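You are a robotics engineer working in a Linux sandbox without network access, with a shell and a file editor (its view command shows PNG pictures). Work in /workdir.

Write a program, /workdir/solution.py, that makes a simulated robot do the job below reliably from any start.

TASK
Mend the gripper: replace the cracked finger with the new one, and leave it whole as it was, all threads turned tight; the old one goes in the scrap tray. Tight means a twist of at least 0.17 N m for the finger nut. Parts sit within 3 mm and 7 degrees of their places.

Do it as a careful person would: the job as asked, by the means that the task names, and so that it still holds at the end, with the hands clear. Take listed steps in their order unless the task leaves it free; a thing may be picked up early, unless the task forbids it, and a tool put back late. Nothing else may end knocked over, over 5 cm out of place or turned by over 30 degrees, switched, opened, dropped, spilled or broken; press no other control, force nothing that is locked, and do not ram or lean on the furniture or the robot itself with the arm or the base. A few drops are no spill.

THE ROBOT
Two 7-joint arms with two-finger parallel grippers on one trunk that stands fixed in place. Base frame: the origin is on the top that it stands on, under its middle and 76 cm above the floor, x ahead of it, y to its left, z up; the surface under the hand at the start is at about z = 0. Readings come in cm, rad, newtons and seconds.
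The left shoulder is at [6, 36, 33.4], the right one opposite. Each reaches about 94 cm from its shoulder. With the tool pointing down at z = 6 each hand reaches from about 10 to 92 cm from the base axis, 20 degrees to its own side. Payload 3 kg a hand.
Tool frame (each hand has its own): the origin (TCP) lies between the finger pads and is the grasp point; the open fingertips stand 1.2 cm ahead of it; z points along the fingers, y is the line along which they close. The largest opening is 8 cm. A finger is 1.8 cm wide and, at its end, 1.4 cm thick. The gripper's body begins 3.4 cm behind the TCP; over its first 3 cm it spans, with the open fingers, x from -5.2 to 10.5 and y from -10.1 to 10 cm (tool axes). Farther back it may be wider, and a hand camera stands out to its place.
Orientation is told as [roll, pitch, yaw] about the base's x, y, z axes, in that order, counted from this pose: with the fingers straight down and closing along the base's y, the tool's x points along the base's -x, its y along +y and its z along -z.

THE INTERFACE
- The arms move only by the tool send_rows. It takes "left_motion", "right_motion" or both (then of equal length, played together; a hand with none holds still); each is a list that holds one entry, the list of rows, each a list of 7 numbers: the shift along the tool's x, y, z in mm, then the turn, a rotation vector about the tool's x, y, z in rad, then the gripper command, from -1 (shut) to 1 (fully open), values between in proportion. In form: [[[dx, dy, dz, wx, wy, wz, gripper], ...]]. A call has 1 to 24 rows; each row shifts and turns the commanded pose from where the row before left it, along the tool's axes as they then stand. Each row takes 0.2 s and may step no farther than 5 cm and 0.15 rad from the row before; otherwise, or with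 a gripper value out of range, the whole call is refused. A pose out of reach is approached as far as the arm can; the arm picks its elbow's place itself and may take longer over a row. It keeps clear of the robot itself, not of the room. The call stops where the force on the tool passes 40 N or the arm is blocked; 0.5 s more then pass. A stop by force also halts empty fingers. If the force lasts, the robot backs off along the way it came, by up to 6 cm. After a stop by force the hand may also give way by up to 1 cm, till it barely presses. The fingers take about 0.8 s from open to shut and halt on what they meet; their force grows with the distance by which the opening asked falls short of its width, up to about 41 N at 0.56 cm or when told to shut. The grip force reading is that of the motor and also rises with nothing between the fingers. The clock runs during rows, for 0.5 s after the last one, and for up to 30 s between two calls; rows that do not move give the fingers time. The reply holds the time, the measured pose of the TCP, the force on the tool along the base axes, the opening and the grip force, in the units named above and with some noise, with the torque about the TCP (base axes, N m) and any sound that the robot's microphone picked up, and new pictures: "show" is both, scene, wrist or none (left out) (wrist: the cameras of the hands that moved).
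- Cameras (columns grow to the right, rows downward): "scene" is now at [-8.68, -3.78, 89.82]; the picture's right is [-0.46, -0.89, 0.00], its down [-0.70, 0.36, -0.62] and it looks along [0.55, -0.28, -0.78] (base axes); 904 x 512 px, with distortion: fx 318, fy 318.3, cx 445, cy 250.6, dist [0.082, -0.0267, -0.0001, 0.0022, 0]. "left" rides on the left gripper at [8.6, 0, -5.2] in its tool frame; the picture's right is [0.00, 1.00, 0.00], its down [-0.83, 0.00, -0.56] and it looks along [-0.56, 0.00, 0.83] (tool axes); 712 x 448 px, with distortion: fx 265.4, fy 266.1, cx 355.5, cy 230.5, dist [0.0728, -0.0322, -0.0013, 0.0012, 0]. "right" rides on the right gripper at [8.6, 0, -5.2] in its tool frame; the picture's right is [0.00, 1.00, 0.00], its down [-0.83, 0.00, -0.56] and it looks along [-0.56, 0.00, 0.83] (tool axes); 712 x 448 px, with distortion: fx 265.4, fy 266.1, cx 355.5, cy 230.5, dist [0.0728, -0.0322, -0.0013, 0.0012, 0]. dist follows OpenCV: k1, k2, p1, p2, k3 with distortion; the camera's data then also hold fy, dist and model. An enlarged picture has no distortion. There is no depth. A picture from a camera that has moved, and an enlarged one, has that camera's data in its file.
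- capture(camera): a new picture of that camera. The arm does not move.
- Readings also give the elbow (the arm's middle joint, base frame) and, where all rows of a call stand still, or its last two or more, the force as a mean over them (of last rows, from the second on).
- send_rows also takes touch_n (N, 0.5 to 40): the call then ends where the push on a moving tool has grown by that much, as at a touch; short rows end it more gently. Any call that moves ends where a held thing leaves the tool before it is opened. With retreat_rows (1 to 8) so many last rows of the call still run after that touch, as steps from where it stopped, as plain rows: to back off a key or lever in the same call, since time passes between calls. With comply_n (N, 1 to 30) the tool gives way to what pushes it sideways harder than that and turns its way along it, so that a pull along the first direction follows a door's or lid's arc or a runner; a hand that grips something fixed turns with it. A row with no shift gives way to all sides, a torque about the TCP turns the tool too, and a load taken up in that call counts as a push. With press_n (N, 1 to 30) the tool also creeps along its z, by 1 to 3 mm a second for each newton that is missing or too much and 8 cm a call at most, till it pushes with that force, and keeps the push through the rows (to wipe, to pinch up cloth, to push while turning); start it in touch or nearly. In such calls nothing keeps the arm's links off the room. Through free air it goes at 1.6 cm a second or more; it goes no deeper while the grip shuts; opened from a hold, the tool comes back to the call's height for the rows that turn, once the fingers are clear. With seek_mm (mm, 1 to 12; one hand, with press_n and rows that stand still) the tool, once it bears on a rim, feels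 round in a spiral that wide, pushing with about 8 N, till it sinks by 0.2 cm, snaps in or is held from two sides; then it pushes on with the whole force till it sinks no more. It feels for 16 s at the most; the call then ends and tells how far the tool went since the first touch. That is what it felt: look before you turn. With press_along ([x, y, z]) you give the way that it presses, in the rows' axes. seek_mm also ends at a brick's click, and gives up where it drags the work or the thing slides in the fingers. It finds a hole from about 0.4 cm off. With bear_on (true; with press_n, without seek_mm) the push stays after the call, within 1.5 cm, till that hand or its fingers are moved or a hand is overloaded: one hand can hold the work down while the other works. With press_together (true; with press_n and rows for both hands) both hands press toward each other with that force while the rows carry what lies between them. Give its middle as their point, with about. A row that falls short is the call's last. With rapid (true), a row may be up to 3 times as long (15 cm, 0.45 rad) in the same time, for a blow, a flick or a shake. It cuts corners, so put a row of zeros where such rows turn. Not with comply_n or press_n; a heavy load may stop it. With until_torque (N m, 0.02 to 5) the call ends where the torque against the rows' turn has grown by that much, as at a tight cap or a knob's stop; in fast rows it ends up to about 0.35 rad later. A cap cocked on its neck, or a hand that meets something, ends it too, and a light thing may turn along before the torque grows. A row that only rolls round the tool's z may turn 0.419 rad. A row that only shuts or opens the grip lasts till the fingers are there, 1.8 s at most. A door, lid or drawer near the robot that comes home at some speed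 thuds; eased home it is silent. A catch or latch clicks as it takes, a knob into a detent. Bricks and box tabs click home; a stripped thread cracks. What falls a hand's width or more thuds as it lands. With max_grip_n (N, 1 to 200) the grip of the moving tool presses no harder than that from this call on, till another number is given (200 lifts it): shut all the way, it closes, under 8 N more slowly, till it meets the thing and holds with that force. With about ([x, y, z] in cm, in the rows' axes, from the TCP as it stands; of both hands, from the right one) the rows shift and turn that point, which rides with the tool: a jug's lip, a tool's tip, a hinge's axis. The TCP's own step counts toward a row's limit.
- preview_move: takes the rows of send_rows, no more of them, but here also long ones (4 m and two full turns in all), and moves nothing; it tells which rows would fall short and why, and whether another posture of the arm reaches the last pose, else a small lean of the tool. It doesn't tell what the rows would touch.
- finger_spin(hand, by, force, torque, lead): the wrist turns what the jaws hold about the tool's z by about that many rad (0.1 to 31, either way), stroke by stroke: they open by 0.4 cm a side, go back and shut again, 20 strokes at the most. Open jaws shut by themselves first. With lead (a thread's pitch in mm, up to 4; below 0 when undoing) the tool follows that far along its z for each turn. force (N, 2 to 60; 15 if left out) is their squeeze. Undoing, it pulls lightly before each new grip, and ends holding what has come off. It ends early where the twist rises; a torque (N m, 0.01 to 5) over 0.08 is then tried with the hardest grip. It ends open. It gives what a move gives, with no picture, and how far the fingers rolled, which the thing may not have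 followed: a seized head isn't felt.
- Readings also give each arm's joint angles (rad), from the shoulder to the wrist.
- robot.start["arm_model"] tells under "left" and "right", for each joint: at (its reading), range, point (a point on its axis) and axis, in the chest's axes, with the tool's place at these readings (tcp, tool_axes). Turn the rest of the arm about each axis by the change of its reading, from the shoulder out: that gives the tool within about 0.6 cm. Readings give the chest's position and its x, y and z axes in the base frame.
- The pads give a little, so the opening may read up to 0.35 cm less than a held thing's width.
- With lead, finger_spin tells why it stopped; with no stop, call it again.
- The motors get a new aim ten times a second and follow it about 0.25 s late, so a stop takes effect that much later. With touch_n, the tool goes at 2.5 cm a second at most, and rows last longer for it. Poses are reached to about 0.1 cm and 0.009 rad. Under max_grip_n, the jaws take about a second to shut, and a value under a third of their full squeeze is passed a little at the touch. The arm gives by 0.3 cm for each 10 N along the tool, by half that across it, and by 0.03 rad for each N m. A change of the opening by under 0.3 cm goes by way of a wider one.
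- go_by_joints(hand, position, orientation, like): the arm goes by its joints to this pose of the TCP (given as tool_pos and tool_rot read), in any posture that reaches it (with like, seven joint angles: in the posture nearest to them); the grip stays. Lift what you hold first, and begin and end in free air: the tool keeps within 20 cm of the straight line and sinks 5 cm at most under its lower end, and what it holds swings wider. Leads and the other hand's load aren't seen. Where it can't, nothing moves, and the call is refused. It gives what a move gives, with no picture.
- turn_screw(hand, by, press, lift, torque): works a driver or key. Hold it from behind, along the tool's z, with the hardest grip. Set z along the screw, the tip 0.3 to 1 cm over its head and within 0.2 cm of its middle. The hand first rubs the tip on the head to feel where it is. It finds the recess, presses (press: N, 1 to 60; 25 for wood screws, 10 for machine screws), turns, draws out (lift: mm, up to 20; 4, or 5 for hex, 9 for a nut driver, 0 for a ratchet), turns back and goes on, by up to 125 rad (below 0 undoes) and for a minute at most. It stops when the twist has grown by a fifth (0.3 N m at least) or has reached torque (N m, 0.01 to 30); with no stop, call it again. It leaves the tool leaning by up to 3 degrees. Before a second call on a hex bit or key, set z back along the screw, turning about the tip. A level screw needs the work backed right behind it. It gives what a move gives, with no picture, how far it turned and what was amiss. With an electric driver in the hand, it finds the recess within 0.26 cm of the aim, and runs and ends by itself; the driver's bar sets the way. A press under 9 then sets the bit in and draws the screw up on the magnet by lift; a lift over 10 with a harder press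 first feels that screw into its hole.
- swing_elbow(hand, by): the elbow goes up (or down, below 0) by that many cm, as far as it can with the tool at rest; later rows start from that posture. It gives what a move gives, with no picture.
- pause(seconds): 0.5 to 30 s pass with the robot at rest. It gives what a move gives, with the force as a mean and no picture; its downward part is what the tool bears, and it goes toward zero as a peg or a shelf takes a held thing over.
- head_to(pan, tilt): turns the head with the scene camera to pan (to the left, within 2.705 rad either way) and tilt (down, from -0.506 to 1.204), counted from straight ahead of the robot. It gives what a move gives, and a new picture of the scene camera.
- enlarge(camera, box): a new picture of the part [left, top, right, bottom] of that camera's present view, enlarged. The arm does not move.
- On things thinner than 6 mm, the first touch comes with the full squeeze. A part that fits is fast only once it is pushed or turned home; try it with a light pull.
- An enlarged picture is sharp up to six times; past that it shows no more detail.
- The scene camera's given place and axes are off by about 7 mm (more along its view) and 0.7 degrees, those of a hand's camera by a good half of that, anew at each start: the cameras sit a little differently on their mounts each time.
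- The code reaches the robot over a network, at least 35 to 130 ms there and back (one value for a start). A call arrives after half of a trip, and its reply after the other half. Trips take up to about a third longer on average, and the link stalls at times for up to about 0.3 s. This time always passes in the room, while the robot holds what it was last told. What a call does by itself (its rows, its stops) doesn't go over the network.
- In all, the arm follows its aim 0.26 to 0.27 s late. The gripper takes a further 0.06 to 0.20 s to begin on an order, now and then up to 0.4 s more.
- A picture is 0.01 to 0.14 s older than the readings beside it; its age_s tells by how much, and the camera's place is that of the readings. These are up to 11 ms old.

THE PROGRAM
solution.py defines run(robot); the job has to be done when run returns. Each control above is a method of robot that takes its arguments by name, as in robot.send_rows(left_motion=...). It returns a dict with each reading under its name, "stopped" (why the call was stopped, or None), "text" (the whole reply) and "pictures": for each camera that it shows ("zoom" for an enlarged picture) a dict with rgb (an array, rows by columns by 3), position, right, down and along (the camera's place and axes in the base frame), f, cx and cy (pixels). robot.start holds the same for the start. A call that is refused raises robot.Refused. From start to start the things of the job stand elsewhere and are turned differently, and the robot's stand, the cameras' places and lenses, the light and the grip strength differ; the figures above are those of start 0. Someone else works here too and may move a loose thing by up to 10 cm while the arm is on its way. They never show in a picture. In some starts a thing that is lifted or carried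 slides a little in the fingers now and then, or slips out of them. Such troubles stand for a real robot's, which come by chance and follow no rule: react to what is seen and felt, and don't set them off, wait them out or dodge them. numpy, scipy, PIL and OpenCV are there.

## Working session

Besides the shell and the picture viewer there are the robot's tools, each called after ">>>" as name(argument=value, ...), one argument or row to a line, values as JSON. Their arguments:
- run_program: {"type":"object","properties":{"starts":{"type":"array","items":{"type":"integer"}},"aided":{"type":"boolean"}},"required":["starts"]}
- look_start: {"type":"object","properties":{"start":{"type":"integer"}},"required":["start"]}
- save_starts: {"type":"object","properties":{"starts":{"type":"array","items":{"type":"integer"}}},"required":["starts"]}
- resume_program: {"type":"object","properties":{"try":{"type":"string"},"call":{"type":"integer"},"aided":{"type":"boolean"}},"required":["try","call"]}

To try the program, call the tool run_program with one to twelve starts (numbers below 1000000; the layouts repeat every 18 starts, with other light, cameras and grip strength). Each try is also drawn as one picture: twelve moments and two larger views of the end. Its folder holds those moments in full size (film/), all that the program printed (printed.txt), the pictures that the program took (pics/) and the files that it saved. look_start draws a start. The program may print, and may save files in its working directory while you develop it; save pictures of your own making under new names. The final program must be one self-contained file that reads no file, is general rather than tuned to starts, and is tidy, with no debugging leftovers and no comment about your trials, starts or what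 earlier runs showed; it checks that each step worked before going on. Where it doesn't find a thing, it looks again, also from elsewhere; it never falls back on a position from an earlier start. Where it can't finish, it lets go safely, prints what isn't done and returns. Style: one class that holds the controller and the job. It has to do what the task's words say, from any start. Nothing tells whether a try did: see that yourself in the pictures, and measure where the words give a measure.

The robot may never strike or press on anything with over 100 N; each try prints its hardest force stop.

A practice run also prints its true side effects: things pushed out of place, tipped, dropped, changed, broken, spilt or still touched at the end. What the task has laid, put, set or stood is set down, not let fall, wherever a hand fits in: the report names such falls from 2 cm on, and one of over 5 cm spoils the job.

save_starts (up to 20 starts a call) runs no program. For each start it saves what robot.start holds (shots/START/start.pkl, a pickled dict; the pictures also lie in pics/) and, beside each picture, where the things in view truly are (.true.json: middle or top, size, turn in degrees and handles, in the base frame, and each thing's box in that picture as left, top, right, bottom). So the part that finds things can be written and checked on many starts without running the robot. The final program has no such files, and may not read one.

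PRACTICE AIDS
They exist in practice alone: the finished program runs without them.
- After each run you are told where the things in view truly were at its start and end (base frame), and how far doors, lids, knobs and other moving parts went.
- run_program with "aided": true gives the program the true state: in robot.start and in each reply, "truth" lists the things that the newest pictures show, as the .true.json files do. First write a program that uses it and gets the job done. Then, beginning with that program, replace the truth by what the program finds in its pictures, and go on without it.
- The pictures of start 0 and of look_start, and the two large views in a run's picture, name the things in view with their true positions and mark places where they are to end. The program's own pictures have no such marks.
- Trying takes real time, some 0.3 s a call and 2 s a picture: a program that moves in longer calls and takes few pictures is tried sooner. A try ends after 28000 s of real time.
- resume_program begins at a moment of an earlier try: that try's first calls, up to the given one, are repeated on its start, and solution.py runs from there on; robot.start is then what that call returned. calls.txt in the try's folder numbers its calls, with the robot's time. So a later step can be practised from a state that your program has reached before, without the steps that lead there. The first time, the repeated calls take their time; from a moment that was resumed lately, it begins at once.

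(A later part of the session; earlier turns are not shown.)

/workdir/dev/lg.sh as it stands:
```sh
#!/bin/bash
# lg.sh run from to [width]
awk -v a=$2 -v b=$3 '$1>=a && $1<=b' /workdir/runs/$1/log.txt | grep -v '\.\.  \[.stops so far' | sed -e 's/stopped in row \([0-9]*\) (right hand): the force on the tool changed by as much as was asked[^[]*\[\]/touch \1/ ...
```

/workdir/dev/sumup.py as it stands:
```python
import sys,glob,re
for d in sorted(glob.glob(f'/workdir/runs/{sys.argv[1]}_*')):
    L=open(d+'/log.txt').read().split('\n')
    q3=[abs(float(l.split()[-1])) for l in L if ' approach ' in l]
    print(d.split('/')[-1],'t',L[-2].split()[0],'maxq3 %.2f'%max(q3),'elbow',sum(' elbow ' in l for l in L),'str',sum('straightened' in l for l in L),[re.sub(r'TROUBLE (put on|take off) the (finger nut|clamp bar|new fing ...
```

>>> run_program(
  starts=[144,145,147,148,149,150,151,152,153,154,160,164],
  aided=true,
)

```text
start 144: the program ran to its end; ended at 2123 s after 1300 calls; force stops 0; side effects: none; picture: runs/027_start144/film.png
truly, at the start (base frame, cm): new finger middle [65.5, -36.1, 4.1], turned -168.0 degrees; clamp bar middle [57.5, -21.1, 11.1], turned 45.0 degrees; new finger middle [49.1, -29.4, 12.9], turned -135.0 degrees; clamp bar middle [47.9, -30.6, 11.1], turned 45.0 degrees; finger nut middle [59.1, -22.6, 13.3], turned 45.0 degrees; finger nut middle [55.9, -19.4, 13.3], turned 45.0 degrees; finger nut middle [49.5, -32.3, 13.3], turned 45.0 degrees; finger nut middle [46.2, -29.0, 13.3], turned 45.0 degrees; cracked finger middle [56.2, -22.3, 12.9], turned 45.0 degrees; scrap tray top [39.6, -41.7, 1.3], turned 45.0 degrees; gripper middle [52.7, -25.8, 6.9], turned 45.0 degrees; gripper leaflet middle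 [27.4, -4.5, 13.3], turned 30.0 degrees; gripper service board middle [54.8, -27.9, 0.5], turned 45.0 degrees; scrap tray middle [39.6, -41.7, 2.4], turned 45.0 degrees; toy eggplant middle [68.9, 15.5, 1.6], turned 54.0 degrees; small screwdriver middle [54.2, 23.9, 0.7], turned 92.0 degrees
truly, at the end (base frame, cm): new finger middle [56.4, -22.5, 12.9], turned 45.0 degrees; clamp bar middle [57.6, -21.2, 11.1], turned 45.0 degrees; new finger middle [49.2, -29.5, 12.9], turned -135.0 degrees; clamp bar middle [47.9, -30.7, 11.1], turned 45.0 degrees; finger nut middle [59.2, -22.8, 13.3], turned -120.0 degrees; finger nut middle [56.0, -19.5, 13.3], turned -109.0 degrees; finger nut middle [49.5, -32.4, 13.3], turned 25.0 degrees; finger nut middle [46.3, -29.1, 13.3], turned 27.0 degrees; cracked finger middle [39.6, -41.7, 4.5], turned 135.0 degrees; scrap tray top [39.6, -41.8, 1.3], turned 45.0 degrees; gripper middle [52.8, -25.9, 6.9], turned 45.0 degrees; gripper service board middle [54.9, -28.0, 0.5], turned 45.0 degrees; gripper leaflet middle [27.4, -4.5, 13.3], turned 30.0 degrees; scrap tray middle [39.6, -41.8, 2.4], turned 45.0 degrees; flat wooden bar middle [45.5, 28.6, 0.8], turned 72.0 degrees; small play cup middle [36.1, 39.9, 3.0], turned 45.0 degrees
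While trying to take off the finger nut: the finger nut was dropped on purpose.
While trying to take off the finger nut: the finger nut was dropped on purpose.
While trying to put on the finger nut: the finger nut slipped out of the hand.
While trying to put on the finger nut: the hand cannot get at the finger nut.
While trying to put on the finger nut: the hand cannot get at the finger nut.
While trying to put on the finger nut: the finger nut slipped out of the hand.
The gripper is mended.

start 145: the program ran to its end; ended at 1298 s after 818 calls; force stops 0; side effects: none; picture: runs/027_start145/film.png
truly, at the start (base frame, cm): new finger middle [75.5, -12.8, 4.1], turned -9.0 degrees; clamp bar middle [57.5, -21.1, 11.1], turned 45.0 degrees; new finger middle [49.1, -29.4, 12.9], turned -135.0 degrees; clamp bar middle [47.9, -30.6, 11.1], turned 45.0 degrees; finger nut middle [59.1, -22.6, 13.3], turned 45.0 degrees; finger nut middle [55.9, -19.4, 13.3], turned 45.0 degrees; finger nut middle [49.5, -32.3, 13.3], turned 45.0 degrees; finger nut middle [46.2, -29.0, 13.3], turned 45.0 degrees; cracked finger middle [56.2, -22.3, 12.9], turned 45.0 degrees; scrap tray top [39.6, -41.7, 1.3], turned 45.0 degrees; gripper leaflet middle [28.8, -5.3, 13.3], turned 56.0 degrees; scrap tray middle [39.6, -41.7, 2.4], turned 45.0 degrees; gripper middle [52.7, -25.8, 6.9], turned 45.0 degrees; gripper service board middle [54.8, -27.9, 0.5], turned 45.0 degrees
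truly, at the end (base frame, cm): new finger middle [56.4, -22.2, 12.9], turned 45.0 degrees; clamp bar middle [57.6, -20.9, 11.1], turned 46.0 degrees; new finger middle [49.3, -29.3, 12.9], turned -135.0 degrees; clamp bar middle [48.0, -30.5, 11.1], turned 45.0 degrees; finger nut middle [59.3, -22.5, 13.3], turned -165.0 degrees; finger nut middle [56.0, -19.3, 13.3], turned 117.0 degrees; finger nut middle [49.6, -32.2, 13.3], turned 24.0 degrees; finger nut middle [46.4, -28.9, 13.3], turned 25.0 degrees; cracked finger middle [39.6, -41.6, 4.5], turned 134.0 degrees; scrap tray top [39.7, -41.7, 1.3], turned 45.0 degrees; gripper middle [52.8, -25.7, 6.9], turned 45.0 degrees; gripper service board middle [54.9, -27.9, 0.5], turned 45.0 degrees; gripper leaflet middle [28.8, -5.3, 13.3], turned 56.0 degrees; scrap tray middle [39.7, -41.7, 2.4], turned 45.0 degrees; flat wooden bar middle [45.5, 28.6, 0.8], turned 72.0 degrees; small play cup middle [36.1, 39.9, 3.0], turned 45.0 degrees
While trying to take off the finger nut: the finger nut was dropped on purpose.
While trying to take off the finger nut: the finger nut was dropped on purpose.
The gripper is mended.

start 147: the program ran to its end; ended at 1530 s after 1065 calls; force stops 0; side effects: none; picture: runs/027_start147/film.png
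truly, at the start (base frame, cm): new finger middle [65.7, -32.7, 4.1], turned -28.0 degrees; clamp bar middle [57.5, -21.1, 11.1], turned 45.0 degrees; new finger middle [49.1, -29.4, 12.9], turned -135.0 degrees; clamp bar middle [47.9, -30.6, 11.1], turned 45.0 degrees; finger nut middle [59.1, -22.6, 13.3], turned 45.0 degrees; finger nut middle [55.9, -19.4, 13.3], turned 45.0 degrees; finger nut middle [49.5, -32.3, 13.3], turned 45.0 degrees; finger nut middle [46.2, -29.0, 13.3], turned 45.0 degrees; cracked finger middle [56.2, -22.3, 12.9], turned 45.0 degrees; scrap tray top [39.6, -41.7, 1.3], turned 45.0 degrees; scrap tray middle [39.6, -41.7, 2.4], turned 45.0 degrees; toy eggplant middle [68.9, 15.5, 1.6], turned 54.0 degrees; gripper middle [52.7, -25.8, 6.9], turned 45.0 degrees; small screwdriver middle [54.2, 23.9, 0.7], turned 92.0 degrees
truly, at the end (base frame, cm): new finger middle [56.1, -22.1, 12.9], turned 45.0 degrees; clamp bar middle [57.5, -20.8, 11.1], turned 45.0 degrees; new finger middle [49.1, -29.2, 12.9], turned -135.0 degrees; clamp bar middle [47.9, -30.5, 11.1], turned 45.0 degrees; finger nut middle [59.1, -22.5, 13.3], turned -96.0 degrees; finger nut middle [55.8, -19.2, 13.3], turned -77.0 degrees; finger nut middle [49.5, -32.1, 13.3], turned 27.0 degrees; finger nut middle [46.2, -28.9, 13.3], turned 26.0 degrees; cracked finger middle [39.5, -41.4, 4.5], turned 135.0 degrees; scrap tray top [39.6, -41.6, 1.3], turned 45.0 degrees; gripper middle [52.7, -25.7, 6.9], turned 45.0 degrees; gripper service board middle [54.8, -27.9, 0.5], turned 45.0 degrees; gripper leaflet middle [23.6, -7.4, 13.3], turned 33.0 degrees; scrap tray middle [39.6, -41.6, 2.4], turned 45.0 degrees; flat wooden bar middle [45.5, 28.6, 0.8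], turned 72.0 degrees; small play cup middle [36.1, 39.9, 3.0], turned 45.0 degrees
While trying to take off the finger nut: the finger nut was dropped on purpose.
While trying to take off the finger nut: the finger nut was dropped on purpose.
The gripper is mended.

start 148: the program ran to its end; ended at 2992 s after 1563 calls; force stops 0; side effects: none; picture: runs/027_start148/film.png
truly, at the start (base frame, cm): new finger middle [66.3, -16.4, 4.1], turned 89.0 degrees; clamp bar middle [57.5, -21.1, 11.1], turned 45.0 degrees; new finger middle [49.1, -29.4, 12.9], turned -135.0 degrees; clamp bar middle [47.9, -30.6, 11.1], turned 45.0 degrees; finger nut middle [59.1, -22.6, 13.3], turned 45.0 degrees; finger nut middle [55.9, -19.4, 13.3], turned 45.0 degrees; finger nut middle [49.5, -32.3, 13.3], turned 45.0 degrees; finger nut middle [46.2, -29.0, 13.3], turned 45.0 degrees; cracked finger middle [56.2, -22.3, 12.9], turned 45.0 degrees; scrap tray top [39.6, -41.7, 1.3], turned 45.0 degrees; scrap tray middle [39.6, -41.7, 2.4], turned 45.0 degrees; toy eggplant middle [68.9, 15.5, 1.6], turned 54.0 degrees; gripper middle [52.7, -25.8, 6.9], turned 45.0 degrees; small screwdriver middle [54.2, 23.9, 0.7], turned 92.0 degrees; toy carrot middle [70.2, 25.7, 2.0], turned 115.0 degrees; gripper service board middle [54.8, -27.9, 0.5], turned 45.0 degrees
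truly, at the end (base frame, cm): new finger middle [56.2, -22.3, 12.9], turned 45.0 degrees; clamp bar middle [57.4, -21.0, 11.1], turned 45.0 degrees; new finger middle [49.2, -29.3, 12.9], turned -135.0 degrees; clamp bar middle [47.9, -30.6, 11.1], turned 45.0 degrees; finger nut middle [66.4, -9.1, 2.1], turned 31.0 degrees; finger nut middle [74.8, -13.9, 2.5], turned 91.0 degrees; finger nut middle [49.5, -32.2, 13.3], turned 45.0 degrees; finger nut middle [46.2, -28.9, 13.3], turned 45.0 degrees; cracked finger middle [39.6, -41.7, 4.5], turned 135.0 degrees; scrap tray top [39.6, -41.7, 1.3], turned 45.0 degrees; gripper middle [52.7, -25.7, 6.9], turned 45.0 degrees; gripper service board middle [54.8, -27.9, 0.5], turned 45.0 degrees; gripper leaflet middle [25.5, -5.4, 13.3], turned 30.0 degrees; scrap tray middle [39.6, -41.7, 2.4], turned 45.0 degrees; flat wooden bar middle [45.5, 28.6, 0.8], turned 72.0 degrees; small play cup middle [36.1, 39.9, 3.0], turned 45.0 degrees
While trying to take off the finger nut: the finger nut was dropped on purpose.
While trying to take off the finger nut: the finger nut was dropped on purpose.
While trying to put on the finger nut: the hand cannot get at the finger nut.
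While trying to put on the finger nut: the hand cannot get at the finger nut.
While trying to put on the finger nut: the hand cannot get at the finger nut.
While trying to put on the finger nut: the hand cannot get at the finger nut.
While trying to put on the finger nut: the hand cannot get at the finger nut.
While trying to put on the finger nut: the hand cannot get at the finger nut.
While trying to put on the finger nut: the hand cannot get at the finger nut.
While trying to put on the finger nut: the hand cannot get at the finger nut.
Not done: put on the finger nut; put on the finger nut; tighten the new finger's nuts; tighten the other finger's nuts; check the work.

start 149: the program ran to its end; ended at 1652 s after 1027 calls; force stops 0; side effects: none; picture: runs/027_start149/film.png
truly, at the start (base frame, cm): new finger middle [78.2, -11.3, 4.1], turned 39.0 degrees; clamp bar middle [57.5, -21.1, 11.1], turned 45.0 degrees; new finger middle [49.1, -29.4, 12.9], turned -135.0 degrees; clamp bar middle [47.9, -30.6, 11.1], turned 45.0 degrees; finger nut middle [59.1, -22.6, 13.3], turned 45.0 degrees; finger nut middle [55.9, -19.4, 13.3], turned 45.0 degrees; finger nut middle [49.5, -32.3, 13.3], turned 45.0 degrees; finger nut middle [46.2, -29.0, 13.3], turned 45.0 degrees; cracked finger middle [56.2, -22.3, 12.9], turned 45.0 degrees; scrap tray top [39.6, -41.7, 1.3], turned 45.0 degrees; gripper leaflet middle [26.6, -1.0, 13.3], turned 44.0 degrees; gripper middle [52.7, -25.8, 6.9], turned 45.0 degrees; scrap tray middle [39.6, -41.7, 2.4], turned 45.0 degrees; gripper service board middle [54.8, -27.9, 0.5], turned 45.0 degrees; small screwdriver middle [54.2, 23.9, 0.7], turned 92.0 degrees; toy eggplant middle [68.9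, 15.5, 1.6], turned 54.0 degrees
truly, at the end (base frame, cm): new finger middle [56.4, -22.3, 12.9], turned 45.0 degrees; clamp bar middle [57.7, -21.0, 11.1], turned 45.0 degrees; new finger middle [49.2, -29.3, 12.9], turned -135.0 degrees; clamp bar middle [48.0, -30.6, 11.1], turned 45.0 degrees; finger nut middle [59.2, -22.6, 13.3], turned -70.0 degrees; finger nut middle [56.0, -19.3, 13.3], turned -104.0 degrees; finger nut middle [49.6, -32.2, 13.3], turned 28.0 degrees; finger nut middle [46.3, -28.9, 13.3], turned 29.0 degrees; cracked finger middle [39.4, -41.7, 4.5], turned 135.0 degrees; scrap tray top [39.7, -41.7, 1.3], turned 45.0 degrees; gripper middle [52.8, -25.8, 6.9], turned 45.0 degrees; gripper service board middle [54.9, -27.9, 0.5], turned 45.0 degrees; scrap tray middle [39.7, -41.7, 2.4], turned 45.0 degrees; flat wooden bar middle [45.5, 28.6, 0.8], turned 72.0 degrees; small play cup middle [36.1, 39.9, 3.0], turned 45.0 degrees; gripper leaflet middle [26.6, -1.0, 13.3], turned 44.0 degrees
While trying to take off the finger nut: the finger nut was dropped on purpose.
While trying to take off the finger nut: the finger nut was dropped on purpose.
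While trying to take off the cracked finger: the cracked finger slipped out of the hand.
The gripper is mended.

start 150: the program ran to its end; ended at 1044 s after 546 calls; force stops 0; side effects: none; picture: runs/027_start150/film.png
truly, at the start (base frame, cm): new finger middle [64.1, -13.5, 4.1], turned -97.0 degrees; clamp bar middle [57.5, -21.1, 11.1], turned 45.0 degrees; new finger middle [49.1, -29.4, 12.9], turned -135.0 degrees; clamp bar middle [47.9, -30.6, 11.1], turned 45.0 degrees; finger nut middle [59.1, -22.6, 13.3], turned 45.0 degrees; finger nut middle [55.9, -19.4, 13.3], turned 45.0 degrees; finger nut middle [49.5, -32.3, 13.3], turned 45.0 degrees; finger nut middle [46.2, -29.0, 13.3], turned 45.0 degrees; cracked finger middle [56.2, -22.3, 12.9], turned 45.0 degrees; scrap tray top [39.6, -41.7, 1.3], turned 45.0 degrees; scrap tray middle [39.6, -41.7, 2.4], turned 45.0 degrees; gripper middle [52.7, -25.8, 6.9], turned 45.0 degrees; gripper leaflet middle [26.3, -7.7, 13.3], turned 51.0 degrees; gripper service board middle [54.8, -27.9, 0.5], turned 45.0 degrees
truly, at the end (base frame, cm): new finger middle [56.2, -22.4, 12.9], turned 45.0 degrees; clamp bar middle [57.6, -21.1, 11.1], turned 45.0 degrees; new finger middle [49.2, -29.3, 12.9], turned -135.0 degrees; clamp bar middle [47.9, -30.6, 11.1], turned 45.0 degrees; finger nut middle [62.7, -23.5, 2.0], turned -170.0 degrees; finger nut middle [74.9, -14.2, 2.5], turned 88.0 degrees; finger nut middle [49.5, -32.2, 13.3], turned 45.0 degrees; finger nut middle [46.3, -29.0, 13.3], turned 45.0 degrees; cracked finger middle [39.7, -41.7, 4.5], turned 135.0 degrees; scrap tray top [39.6, -41.7, 1.3], turned 45.0 degrees; gripper middle [52.7, -25.8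, 6.9], turned 45.0 degrees; gripper service board middle [54.8, -27.9, 0.5], turned 45.0 degrees; gripper leaflet middle [26.3, -7.7, 13.3], turned 51.0 degrees; scrap tray middle [39.6, -41.7, 2.4], turned 45.0 degrees; flat wooden bar middle [45.5, 28.6, 0.8], turned 72.0 degrees; small play cup middle [36.1, 39.9, 3.0], turned 45.0 degrees
While trying to take off the finger nut: the finger nut was dropped on purpose.
While trying to take off the finger nut: the finger nut was dropped on purpose.
While trying to put on the finger nut: the hand cannot get at the finger nut.
While trying to put on the finger nut: the hand cannot get at the finger nut.
While trying to put on the finger nut: the hand cannot get at the finger nut.
While trying to put on the finger nut: the hand cannot get at the finger nut.
While trying to put on the finger nut: the hand cannot get at the finger nut.
While trying to put on the finger nut: the hand cannot get at the finger nut.
While trying to put on the finger nut: the hand cannot get at the finger nut.
While trying to put on the finger nut: the hand cannot get at the finger nut.
Not done: put on the finger nut; put on the finger nut; tighten the new finger's nuts; tighten the other finger's nuts; check the work.

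start 151: the program ran to its end; ended at 1387 s after 947 calls; force stops 0; side effects: none; picture: runs/027_start151/film.png
truly, at the start (base frame, cm): new finger middle [65.8, -17.9, 4.1], turned 147.0 degrees; clamp bar middle [57.5, -21.1, 11.1], turned 45.0 degrees; new finger middle [49.1, -29.4, 12.9], turned -135.0 degrees; clamp bar middle [47.9, -30.6, 11.1], turned 45.0 degrees; finger nut middle [59.1, -22.6, 13.3], turned 45.0 degrees; finger nut middle [55.9, -19.4, 13.3], turned 45.0 degrees; finger nut middle [49.5, -32.3, 13.3], turned 45.0 degrees; finger nut middle [46.2, -29.0, 13.3], turned 45.0 degrees; cracked finger middle [56.2, -22.3, 12.9], turned 45.0 degrees; scrap tray top [39.6, -41.7, 1.3], turned 45.0 degrees; scrap tray middle [39.6, -41.7, 2.4], turned 45.0 degrees; gripper middle [52.7, -25.8, 6.9], turned 45.0 degrees; toy eggplant middle [68.9, 15.5, 1.6], turned 54.0 degrees; gripper service board middle [54.8, -27.9, 0.5], turned 45.0 degrees; small screwdriver middle [54.2, 23.9, 0.7], turned 92.0 degrees; toy carrot middle [70.2, 25.7, 2.0], turned 115.0 degrees
truly, at the end (base frame, cm): new finger middle [56.1, -22.2, 12.9], turned 46.0 degrees; clamp bar middle [57.4, -20.9, 11.1], turned 46.0 degrees; new finger middle [49.0, -29.3, 12.9], turned -135.0 degrees; clamp bar middle [47.8, -30.6, 11.1], turned 45.0 degrees; finger nut middle [59.0, -22.5, 13.3], turned 165.0 degrees; finger nut middle [55.7, -19.3, 13.3], turned 54.0 degrees; finger nut middle [49.4, -32.2, 13.3], turned 25.0 degrees; finger nut middle [46.1, -28.9, 13.3], turned 25.0 degrees; cracked finger middle [39.6, -41.8, 4.5], turned 135.0 degrees; scrap tray top [39.5, -41.7, 1.3], turned 45.0 degrees; gripper middle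 [52.6, -25.7, 6.9], turned 45.0 degrees; gripper service board middle [54.7, -27.9, 0.5], turned 45.0 degrees; scrap tray middle [39.5, -41.7, 2.4], turned 45.0 degrees; flat wooden bar middle [45.5, 28.6, 0.8], turned 72.0 degrees; small play cup middle [36.1, 39.9, 3.0], turned 45.0 degrees; gripper leaflet middle [22.4, -5.6, 13.3], turned 41.0 degrees
While trying to take off the finger nut: the finger nut was dropped on purpose.
While trying to take off the finger nut: the finger nut was dropped on purpose.
The gripper is mended.

start 152: the program ran to its end; ended at 1525 s after 971 calls; force stops 0; side effects: none; picture: runs/027_start152/film.png
truly, at the start (base frame, cm): new finger middle [67.1, -15.5, 4.1], turned -168.0 degrees; clamp bar middle [57.5, -21.1, 11.1], turned 45.0 degrees; new finger middle [49.1, -29.4, 12.9], turned -135.0 degrees; clamp bar middle [47.9, -30.6, 11.1], turned 45.0 degrees; finger nut middle [59.1, -22.6, 13.3], turned 45.0 degrees; finger nut middle [55.9, -19.4, 13.3], turned 45.0 degrees; finger nut middle [49.5, -32.3, 13.3], turned 45.0 degrees; finger nut middle [46.2, -29.0, 13.3], turned 45.0 degrees; cracked finger middle [56.2, -22.3, 12.9], turned 45.0 degrees; scrap tray top [39.6, -41.7, 1.3], turned 45.0 degrees; gripper middle [52.7, -25.8, 6.9], turned 45.0 degrees; gripper leaflet middle [26.4, -1.6, 13.3], turned 41.0 degrees; gripper service board middle [54.8, -27.9, 0.5], turned 45.0 degrees; scrap tray middle [39.6, -41.7, 2.4], turned 45.0 degrees; toy eggplant middle [68.9, 15.5, 1.6], turned 54.0 degrees; small screwdriver middle [54.2, 23.9, 0.7], turned 92.0 degrees
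truly, at the end (base frame, cm): new finger middle [56.2, -22.2, 12.9], turned 45.0 degrees; clamp bar middle [57.5, -21.0, 11.1], turned 46.0 degrees; new finger middle [49.2, -29.4, 12.9], turned -135.0 degrees; clamp bar middle [47.9, -30.7, 11.1], turned 45.0 degrees; finger nut middle [59.1, -22.6, 13.3], turned 82.0 degrees; finger nut middle [55.8, -19.4, 13.3], turned -124.0 degrees; finger nut middle [49.5, -32.3, 13.3], turned 28.0 degrees; finger nut middle [46.3, -29.1, 13.3], turned 28.0 degrees; cracked finger middle [39.5, -41.8, 4.5], turned 135.0 degrees; scrap tray top [39.6, -41.8, 1.3], turned 45.0 degrees; gripper middle [52.7, -25.9, 6.9], turned 45.0 degrees; gripper service board middle [54.8, -28.0, 0.5], turned 45.0 degrees; scrap tray middle [39.6, -41.8, 2.4], turned 45.0 degrees; gripper leaflet middle [26.4, -1.6, 13.3], turned 41.0 degrees; flat wooden bar middle [45.5, 28.6, 0.8], turned 72.0 degrees; small play cup middle [36.1, 39.9, 3.0], turned 45.0 degrees
While trying to take off the finger nut: the finger nut was dropped on purpose.
While trying to take off the finger nut: the finger nut was dropped on purpose.
While trying to put on the finger nut: the finger nut slipped out of the hand.
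The gripper is mended.

start 153: the program ran to its end; ended at 1387 s after 868 calls; force stops 0; side effects: none; picture: runs/027_start153/film.png
truly, at the start (base frame, cm): new finger middle [65.1, -10.1, 4.1], turned 105.0 degrees; clamp bar middle [57.5, -21.1, 11.1], turned 44.0 degrees; new finger middle [49.1, -29.4, 12.9], turned -135.0 degrees; clamp bar middle [47.9, -30.6, 11.1], turned 45.0 degrees; finger nut middle [59.1, -22.6, 13.3], turned 45.0 degrees; finger nut middle [55.9, -19.4, 13.3], turned 45.0 degrees; finger nut middle [49.5, -32.3, 13.3], turned 45.0 degrees; finger nut middle [46.2, -29.0, 13.3], turned 45.0 degrees; cracked finger middle [56.2, -22.3, 12.9], turned 45.0 degrees; scrap tray top [39.6, -41.7, 1.3], turned 45.0 degrees; gripper middle [52.7, -25.8, 6.9], turned 45.0 degrees; scrap tray middle [39.6, -41.7, 2.4], turned 45.0 degrees; gripper service board middle [54.8, -27.9, 0.5], turned 45.0 degrees; gripper leaflet middle [25.4, -9.5, 13.3], turned 42.0 degrees
truly, at the end (base frame, cm): new finger middle [56.4, -22.3, 12.9], turned 45.0 degrees; clamp bar middle [57.7, -21.0, 11.1], turned 45.0 degrees; new finger middle [49.2, -29.2, 12.9], turned -135.0 degrees; clamp bar middle [48.0, -30.5, 11.1], turned 44.0 degrees; finger nut middle [59.3, -22.6, 13.3], turned -155.0 degrees; finger nut middle [56.1, -19.3, 13.3], turned -80.0 degrees; finger nut middle [49.6, -32.1, 13.3], turned 26.0 degrees; finger nut middle [46.3, -28.9, 13.3], turned 27.0 degrees; cracked finger middle [39.8, -41.6, 4.5], turned 135.0 degrees; scrap tray top [39.7, -41.7, 1.3], turned 45.0 degrees; gripper middle [52.8, -25.7, 6.9], turned 44.0 degrees; gripper service board middle [54.9, -27.9, 0.5], turned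 45.0 degrees; gripper leaflet middle [25.4, -9.5, 13.3], turned 42.0 degrees; scrap tray middle [39.7, -41.7, 2.4], turned 45.0 degrees; flat wooden bar middle [45.5, 28.6, 0.8], turned 72.0 degrees; small play cup middle [36.1, 39.9, 3.0], turned 45.0 degrees
While trying to take off the finger nut: the finger nut was dropped on purpose.
While trying to take off the finger nut: the finger nut was dropped on purpose.
The gripper is mended.

start 154: the program ran to its end; ended at 1658 s after 988 calls; force stops 0; side effects: none; picture: runs/027_start154/film.png
truly, at the start (base frame, cm): new finger middle [59.7, -34.1, 4.1], turned -131.0 degrees; clamp bar middle [57.5, -21.1, 11.1], turned 45.0 degrees; new finger middle [49.1, -29.4, 12.9], turned -135.0 degrees; clamp bar middle [47.9, -30.6, 11.1], turned 45.0 degrees; finger nut middle [59.1, -22.6, 13.3], turned 45.0 degrees; finger nut middle [55.9, -19.4, 13.3], turned 45.0 degrees; finger nut middle [49.5, -32.3, 13.3], turned 45.0 degrees; finger nut middle [46.2, -29.0, 13.3], turned 45.0 degrees; cracked finger middle [56.2, -22.3, 12.9], turned 45.0 degrees; scrap tray top [39.6, -41.7, 1.3], turned 45.0 degrees; scrap tray middle [39.6, -41.7, 2.4], turned 45.0 degrees; gripper leaflet middle [28.6, -4.9, 13.3], turned 42.0 degrees; gripper middle [52.7, -25.8, 6.9], turned 45.0 degrees; small screwdriver middle [54.2, 23.9, 0.7], turned 92.0 degrees; marker middle [39.9, 24.5, 0.9], turned 128.0 degrees; toy eggplant middle [68.9, 15.5, 1.6], turned 54.0 degrees
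truly, at the end (base frame, cm): new finger middle [56.4, -22.1, 12.9], turned 45.0 degrees; clamp bar middle [57.7, -20.8, 11.1], turned 45.0 degrees; new finger middle [49.3, -29.2, 12.9], turned -135.0 degrees; clamp bar middle [48.0, -30.5, 11.1], turned 45.0 degrees; finger nut middle [59.3, -22.5, 13.3], turned -134.0 degrees; finger nut middle [56.0, -19.3, 13.3], turned -125.0 degrees; finger nut middle [49.6, -32.1, 13.3], turned 25.0 degrees; finger nut middle [46.4, -28.8, 13.3], turned 28.0 degrees; cracked finger middle [39.8, -41.6, 4.5], turned 135.0 degrees; scrap tray top [39.7, -41.6, 1.3], turned 45.0 degrees; gripper middle [52.8, -25.7, 6.9], turned 45.0 degrees; gripper service board middle [54.9, -27.9, 0.5], turned 45.0 degrees; gripper leaflet middle [28.6, -4.9, 13.3], turned 42.0 degrees; scrap tray middle [39.7, -41.6, 2.4], turned 45.0 degrees; flat wooden bar middle [45.5, 28.6, 0.8], turned 72.0 degrees; small play cup middle [36.1, 39.9, 3.0], turned 45.0 degrees
While trying to take off the finger nut: the finger nut was dropped on purpose.
While trying to take off the finger nut: the finger nut was dropped on purpose.
While trying to put on the finger nut: the hand cannot get at the finger nut.
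The gripper is mended.

start 160: the program ran to its end; ended at 1644 s after 1067 calls; force stops 0; side effects: none; picture: runs/027_start160/film.png
truly, at the start (base frame, cm): new finger middle [65.9, -15.9, 4.1], turned -66.0 degrees; clamp bar middle [57.5, -21.1, 11.1], turned 45.0 degrees; new finger middle [49.1, -29.4, 12.9], turned -135.0 degrees; clamp bar middle [47.9, -30.6, 11.1], turned 45.0 degrees; finger nut middle [59.1, -22.6, 13.3], turned 45.0 degrees; finger nut middle [55.9, -19.4, 13.3], turned 45.0 degrees; finger nut middle [49.5, -32.3, 13.3], turned 45.0 degrees; finger nut middle [46.2, -29.0, 13.3], turned 45.0 degrees; cracked finger middle [56.2, -22.3, 12.9], turned 45.0 degrees; scrap tray top [39.6, -41.7, 1.3], turned 45.0 degrees; scrap tray middle [39.6, -41.7, 2.4], turned 45.0 degrees; gripper leaflet middle [41.7, -3.5, 13.3], turned 44.0 degrees; gripper middle [52.7, -25.8, 6.9], turned 45.0 degrees; gripper service board middle [54.8, -27.9, 0.5], turned 45.0 degrees
truly, at the end (base frame, cm): new finger middle [56.2, -22.1, 12.9], turned 46.0 degrees; clamp bar middle [57.4, -21.0, 11.1], turned 45.0 degrees; new finger middle [49.1, -29.3, 12.9], turned -135.0 degrees; clamp bar middle [47.8, -30.5, 11.1], turned 45.0 degrees; finger nut middle [59.1, -22.6, 13.3], turned 58.0 degrees; finger nut middle [55.8, -19.3, 13.3], turned 52.0 degrees; finger nut middle [49.4, -32.2, 13.3], turned 29.0 degrees; finger nut middle [46.2, -28.9, 13.3], turned 27.0 degrees; cracked finger middle [39.5, -41.9, 4.5], turned 135.0 degrees; scrap tray top [39.5, -41.7, 1.3], turned 45.0 degrees; gripper middle [52.6, -25.7, 6.9], turned 45.0 degrees; gripper leaflet middle [41.7, -3.5, 13.3], turned 44.0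 degrees; gripper service board middle [54.7, -27.9, 0.5], turned 45.0 degrees; scrap tray middle [39.5, -41.7, 2.4], turned 45.0 degrees; flat wooden bar middle [45.5, 28.6, 0.8], turned 72.0 degrees; small play cup middle [36.1, 39.9, 3.0], turned 45.0 degrees
While trying to take off the finger nut: the finger nut was dropped on purpose.
While trying to take off the finger nut: the finger nut was dropped on purpose.
While trying to put on the finger nut: the finger nut slipped out of the hand.
The gripper is mended.

start 164: the program ran to its end; ended at 1383 s after 870 calls; force stops 0; side effects: none; picture: runs/027_start164/film.png
truly, at the start (base frame, cm): new finger middle [77.1, -10.9, 4.1], turned 9.0 degrees; clamp bar middle [57.5, -21.1, 11.1], turned 45.0 degrees; new finger middle [49.1, -29.4, 12.9], turned -135.0 degrees; clamp bar middle [47.9, -30.6, 11.1], turned 45.0 degrees; finger nut middle [59.1, -22.6, 13.3], turned 45.0 degrees; finger nut middle [55.9, -19.4, 13.3], turned 45.0 degrees; finger nut middle [49.5, -32.3, 13.3], turned 45.0 degrees; finger nut middle [46.2, -29.0, 13.3], turned 45.0 degrees; cracked finger middle [56.2, -22.3, 12.9], turned 45.0 degrees; scrap tray top [39.6, -41.7, 1.3], turned 45.0 degrees; gripper leaflet middle [42.3, -3.7, 13.3], turned 45.0 degrees; scrap tray middle [39.6, -41.7, 2.4], turned 45.0 degrees; gripper middle [52.7, -25.8, 6.9], turned 45.0 degrees; toy eggplant middle [68.9, 15.5, 1.6], turned 54.0 degrees; gripper service board middle [54.8, -27.9, 0.5], turned 45.0 degrees; small screwdriver middle [54.2, 23.9, 0.7], turned 92.0 degrees
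truly, at the end (base frame, cm): new finger middle [56.1, -22.1, 12.9], turned 46.0 degrees; clamp bar middle [57.4, -20.8, 11.1], turned 46.0 degrees; new finger middle [49.1, -29.3, 12.9], turned -134.0 degrees; clamp bar middle [47.8, -30.6, 11.1], turned 46.0 degrees; finger nut middle [58.9, -22.5, 13.3], turned -171.0 degrees; finger nut middle [55.7, -19.2, 13.3], turned -94.0 degrees; finger nut middle [49.5, -32.2, 13.3], turned 25.0 degrees; finger nut middle [46.2, -29.0, 13.3], turned 28.0 degrees; cracked finger middle [39.3, -41.7, 4.5], turned 135.0 degrees; scrap tray top [39.5, -41.7, 1.3], turned 45.0 degrees; gripper middle [52.6, -25.7, 6.9], turned 46.0 degrees; gripper leaflet middle [42.3, -3.7, 13.3], turned 45.0 degrees; gripper service board middle [54.7, -27.9, 0.5], turned 45.0 degrees; scrap tray middle [39.5, -41.7, 2.4], turned 45.0 degrees; small play cup middle [36.1, 39.9, 3.0], turned 45.0 degrees; flat wooden bar middle [45.5, 28.6, 0.8], turned 72.0 degrees
While trying to take off the finger nut: the finger nut was dropped on purpose.
While trying to take off the finger nut: the finger nut was dropped on purpose.
The gripper is mended.
```

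```bash
cd /workdir; python3 dev/sumup.py 027 | cut -c1-250; dev/lg.sh 027_start148 700 1130 190 | grep -v "shows\|guesses\|approach\|search\|elbow\|touch\|straight\|confirm" | awk '/plan/{p=$0;next} /TRUE/{t=$0;next} {if(p){print p;p=""} if(t&&($0~/FOUND|refine/)){print t;t=""} print}' | grep -v "refine.*support 0\.[0-4]" | head -70
```

```text
027_start144 t 2119.6 maxq3 0.38 elbow 9 str 6 ['1013.8 finger nut slipped out of the hand', '1309.1 hand cannot get at the finger nut', '1607.8 hand cannot get at the finger nut', '1697.7 finger nut slipped out of the hand']
027_start145 t 1293.2 maxq3 0.43 elbow 4 str 8 []
027_start147 t 1529.2 maxq3 0.34 elbow 7 str 7 []
027_start148 t 2978.9 maxq3 0.37 elbow 8 str 4 ['930.2 hand cannot get at the finger nut', '1217.7 hand cannot get at the finger nut', '1510.2 hand cannot get at the finger nut', '1804.8 hand cannot get at the finger nut', '2104.2 hand cannot get at 
027_start149 t 1647.3 maxq3 0.45 elbow 5 str 7 ['513.8 cracked finger slipped out of the hand']
027_start150 t 1036.3 maxq3 0.36 elbow 2 str 8 ['638.6 hand cannot get at the finger nut', '691.3 hand cannot get at the finger nut', '745.3 hand cannot get at the finger nut', '795.7 hand cannot get at the finger nut', '848.3 hand cannot get at the 
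027_start151 t 1385.8 maxq3 0.48 elbow 5 str 8 []
027_start152 t 1520.4 maxq3 0.46 elbow 5 str 7 ['1116.5 finger nut slipped out of the hand']
027_start153 t 1382.4 maxq3 0.39 elbow 6 str 5 []
027_start154 t 1654.2 maxq3 0.49 elbow 7 str 7 ['974.6 hand cannot get at the finger nut']
027_start160 t 1642.5 maxq3 0.41 elbow 7 str 6 ['1214.9 finger nut slipped out of the hand']
027_start164 t 1378.8 maxq3 0.52 elbow 4 str 7 []
 715.6 refine finger nut [ 67.27 -10.51 2.01 28.58 -30.7 -89.67] mid [66.4 -8.93 2.02] tilt 90 moved [ 0.01 -0.02 0.02 -0. -0. 0. ] support 0.98
 723.7 shut finger nut 1.53 21.9 [0.3, -0.5, 0.6]
 726.6 hold finger nut [ 0.1 -0.21 -0.04 -0.16 0.79 -0.01] support 0.86 w 1.53
 726.6 carry finger nut goal [ 67.72 -10.25 1.94 30.65 -30.7 -89.65] tool [ 67.32 -9.67 2.3 -59.52 -0.79 -0. ]
 733.9 set down finger nut 0.13 [0.1, -0.8, -0.8]
 725.6 TRUE finger nut (66.7, -9.0, 11.0, 31.0, 90)
 737.4 refine finger nut [ 67.96 -10.22 1.99 30.37 -30.93 -89.73] mid [67.05 -8.67 2. ] tilt 90 moved [ 0.23 0.06 0.05 -0. -0. 0. ] support 0.99
 737.4 plan finger nut 4.6 grasp [ -0.01 -0.47 0.8 -90. 89.73 -30.93] None 3.707020492500181 tool [ 67.34 -9.66 2.39 -59.63 0. 0. ]
 754.4 refine finger nut [ 67.95 -10.21 2.02 30.44 -30.93 -89.78] mid [67.03 -8.66 2.02] tilt 90 moved [-0.01 0.01 0.03 -0. -0. 0. ] support 0.99
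 762.3 shut finger nut 1.53 21.9 [0.2, -0.6, 0.1]
 765.5 hold finger nut [ 0.15 -0.21 -0.11 -0.03 1.52 -0.01] support 0.9 w 1.53
 765.5 carry finger nut goal [ 67.73 -10.25 1.94 30.92 -30.93 -89.73] tool [ 67.36 -9.72 2.24 -59.11 -1.52 -0.01]
 772.7 set down finger nut 0.22 [-0.5, 0.0, -0.4]
 773.7 TRUE finger nut (67.6, -8.6, 2.1, 31.0, 90)
 776.1 refine finger nut [ 68.46 -9.97 1.98 32.03 -30.7 -90.2 ] mid [67.5 -8.44 1.97] tilt 90 moved [ 0.71 0.28 0.04 -0. -0. 0.01] support 0.95
 776.1 plan finger nut 4.55 grasp [ 0.42 -0.21 0.8 90. 89.8 149.3 ] None 3.7029471456441883 tool [ 68.25 -9.15 2.38 -57.97 0. 0. ]
 793.4 refine finger nut [ 68.45 -9.95 2.01 30.82 -30.7 -90.23] mid [67.53 -8.4 2. ] tilt 90 moved [ 0.03 0.04 0.03 -0. -0. -0.02] support 0.91
 801.4 shut finger nut 1.52 21.4 [0.5, 0.2, 1.0]
 804.2 hold finger nut [ 0.06 0.29 -0.08 -0.15 1.03 -0. ] support 0.9 w 1.52
 804.2 carry finger nut goal [ 67.72 -10.25 1.96 30.92 -30.7 -90.2 ] tool [ 67.31 -9.64 2.28 -59.23 -1.03 0. ]
 811.2 set down finger nut 0.12 [-0.2, 0.4, -0.2]
 814.6 refine finger nut [ 67.83 -10.26 1.99 31.73 -30.46 -90.22] mid [66.88 -8.73 1.99] tilt 90 moved [ 0.08 0. 0.03 -0. -0. 0.01] support 0.98
 814.6 plan finger nut 4.55 grasp [ 0.42 -0.22 0.8 90. 89.78 149.54] None 3.700411481781298 tool [ 67.62 -9.44 2.39 -58.27 0. 0. ]
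 831.5 refine finger nut [ 67.83 -10.26 2.01 31.72 -30.45 -90.19] mid [66.89 -8.73 2. ] tilt 90 moved [ 0.01 -0. 0.02 0. 0. 0. ] support 0.98
 839.5 shut finger nut 1.47 22.0 [0.6, 0.0, 0.2]
 842.4 hold finger nut [ 0.06 0.26 -0.02 0.09 -0.02 0.01] support 0.94 w 1.47
 842.4 carry finger nut goal [ 67.71 -10.25 1.96 30.69 -30.46 -90.22] tool [ 67.33 -9.62 2.34 -59.22 0.02 0.01]
 849.9 set down finger nut 0.06 [0.5, -0.4, -0.2]
 839.5 TRUE finger nut (67.2, -8.7, 2.1, 31.0, 90)
 853.4 refine finger nut [ 67.64 -10.22 2. 30.36 -30.74 -90.14] mid [66.73 -8.67 2. ] tilt 90 moved [-0.09 -0.02 0.04 -0. -0. -0. ] support 0.95
 853.4 plan finger nut 4.55 grasp [ 0.42 -0.21 0.8 90. 89.86 149.26] None 3.702604312149778 tool [ 67.45 -9.4 2.4 -59.64 0. 0. ]
 869.6 refine finger nut [ 67.64 -10.22 2.02 30.28 -30.74 -90.14] mid [66.73 -8.66 2.02] tilt 90 moved [ 0. 0. 0.02 0. 0. -0. ] support 0.93
 878.6 shut finger nut 1.5 22.0 [-0.3, -0.3, 0.1]
 881.9 hold finger nut [ 0.05 0.28 -0.08 -0.08 1.35 0.01] support 0.94 w 1.5
 881.9 carry finger nut goal [ 67.72 -10.25 1.96 30.94 -30.74 -90.14] tool [ 67.31 -9.62 2.27 -59.15 -1.35 0.01]
 889.2 set down finger nut 0.15 [-0.9, 0.4, 0.5]
 892.6 refine finger nut [ 67.93 -10.24 2.01 31.14 -30.62 -90.38] mid [67. -8.69 2. ] tilt 90 moved [ 0.19 -0.02 0.05 -0. -0. -0. ] support 0.92
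 892.6 plan finger nut 4.55 grasp [ 0.42 -0.21 0.8 90. 89.62 149.38] None 3.705099563957055 tool [ 67.73 -9.42 2.4 -58.86 0. -0. ]
 908.4 refine finger nut [ 67.91 -10.19 2.03 31.15 -30.63 -90.39] mid [66.98 -8.65 2.02] tilt 90 moved [-0.02 0.04 0.02 -0. -0. 0. ] support 0.93
 916.4 shut finger nut 1.53 21.0 [-0.5, 0.1, 1.9]
 919.3 hold finger nut [ 0.08 0.23 0.01 0.02 0.61 -0.01] support 0.89 w 1.53
 919.3 carry finger nut goal [ 67.72 -10.25 1.97 30.94 -30.62 -90.38] tool [ 67.37 -9.63 2.37 -59.05 -0.61 -0.01]
 926.6 set down finger nut 0.12 [0.0, -0.5, -0.2]
 930.2 refine finger nut [ 67.52 -10.45 2. 31.25 -30.74 -90.32] mid [66.59 -8.91 2. ] tilt 90 moved [-0.22 -0.16 0.04 -0. -0. 0. ] support 0.99
 930.2 TROUBLE put on the finger nut the hand cannot get at the finger nut
 930.2 STEP put on the finger nut
 953.7 inspect 1 [-0. 0.011 0.006 -0.001] support 0.9 [-0.04 -0.02 -0.01 0. -0.06 -0.01 0. -0. ]
 953.7 plan finger nut 4.56 grasp [ 0.42 -0.21 0.8 90. 89.68 149.26] None 3.705682343824195 tool [ 67.32 -9.63 2.4 -58.75 0. 0. ]
 971.1 refine finger nut [ 67.51 -10.42 2.02 31.3 -30.74 -90.3 ] mid [66.58 -8.88 2.01] tilt 90 moved [-0.01 0.03 0.02 0. 0. 0. ] support 0.98
 979.2 shut finger nut 1.5 21.5 [0.3, 0.1, -0.4]
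 982.1 hold finger nut [ 0.01 0.27 -0.05 -0.17 1.18 -0. ] support 0.92 w 1.5
 982.1 carry finger nut goal [ 67.73 -10.26 1.97 30.95 -30.74 -90.32] tool [ 67.31 -9.59 2.31 -59.22 -1.18 0. ]
 990.0 set down finger nut 0.12 [0.0, -0.4, 0.3]
 993.4 refine finger nut [ 67.73 -10.31 1.99 31.75 -30.73 -90.23] mid [66.78 -8.78 1.99] tilt 90 moved [ 0.02 -0.07 0.02 -0. -0. 0.01] support 0.94
 993.4 plan finger nut 4.55 grasp [ 0.42 -0.21 0.8 90. 89.77 149.27] None 3.7039981007819573 tool [ 67.53 -9.5 2.39 -58.25 0. 0. ]
 1009.4 refine finger nut [ 67.69 -10.3 2.01 31.7 -30.73 -90.24] mid [66.75 -8.76 2. ] tilt 90 moved [-0.03 0.02 0.01 -0. 0. -0. ] support 0.99
 1017.5 shut finger nut 1.52 22.1 [0.6, 0.3, -0.1]
 1020.4 hold finger nut [ 0.02 0.27 0.04 -0.19 1.28 -0. ] support 0.92 w 1.52
 1020.4 carry finger nut goal [ 67.73 -10.26 1.97 30.89 -30.73 -90.23] tool [ 67.32 -9.6 2.4 -59.29 -1.28 0. ]
 1027.5 set down finger nut 0.08 [0.3, -0.1, -0.8]
 1031.0 refine finger nut [ 67.73 -10.31 2. 30.33 -30.51 -90.19] mid [66.82 -8.76 1.99] tilt 90 moved [ 0. -0.06 0.03 -0. -0. -0.01] support 0.95
 1031.0 plan finger nut 4.55 grasp [ 0.42 -0.22 0.8 90. 89.81 149.49] None 3.7005450625638585 tool [ 67.54 -9.49 2.39 -59.67 0. 0. ]
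 1049.4 refine finger nut [ 67.72 -10.3 2.01 30.3 -30.51 -90.2 ] mid [66.81 -8.75 2. ] tilt 90 moved [-0.01 0.01 0.01 -0. -0. -0. ] support 0.93
 1057.5 shut finger nut 1.53 21.1 [0.0, -0.4, -0.6]
 1060.8 hold finger nut [-0. 0.25 -0.11 0.02 -1.5 -0.01] support 0.89 w 1.53
 1060.8 carry finger nut goal [ 67.72 -10.26 1.96 30.65 -30.51 -90.19] tool [ 67.31 -9.57 2.25 -59.34 1.5 -0. ]
 1067.9 set down finger nut 0.0 [0.5, -0.1, 0.0]
 1071.3 refine finger nut [ 67.29 -10.34 2.01 31.55 -30.5 -90.39] mid [66.35 -8.8 2. ] tilt 90 moved [-0.47 -0.16 0.04 0. 0. 0.02] support 0.95
 1071.3 plan finger nut 4.55 grasp [ 0.42 -0.22 0.8 90. 89.61 149.5 ] None 3.7038141783863523 tool [ 67.09 -9.53 2.4 -58.45 0. 0. ]
 1085.8 refine finger nut [ 67.28 -10.34 2.02 30.46 -30.51 -90.37] mid [66.37 -8.78 2.01] tilt 90 moved [ 0.02 0.02 0.01 0. 0. -0.02] support 0.97
```

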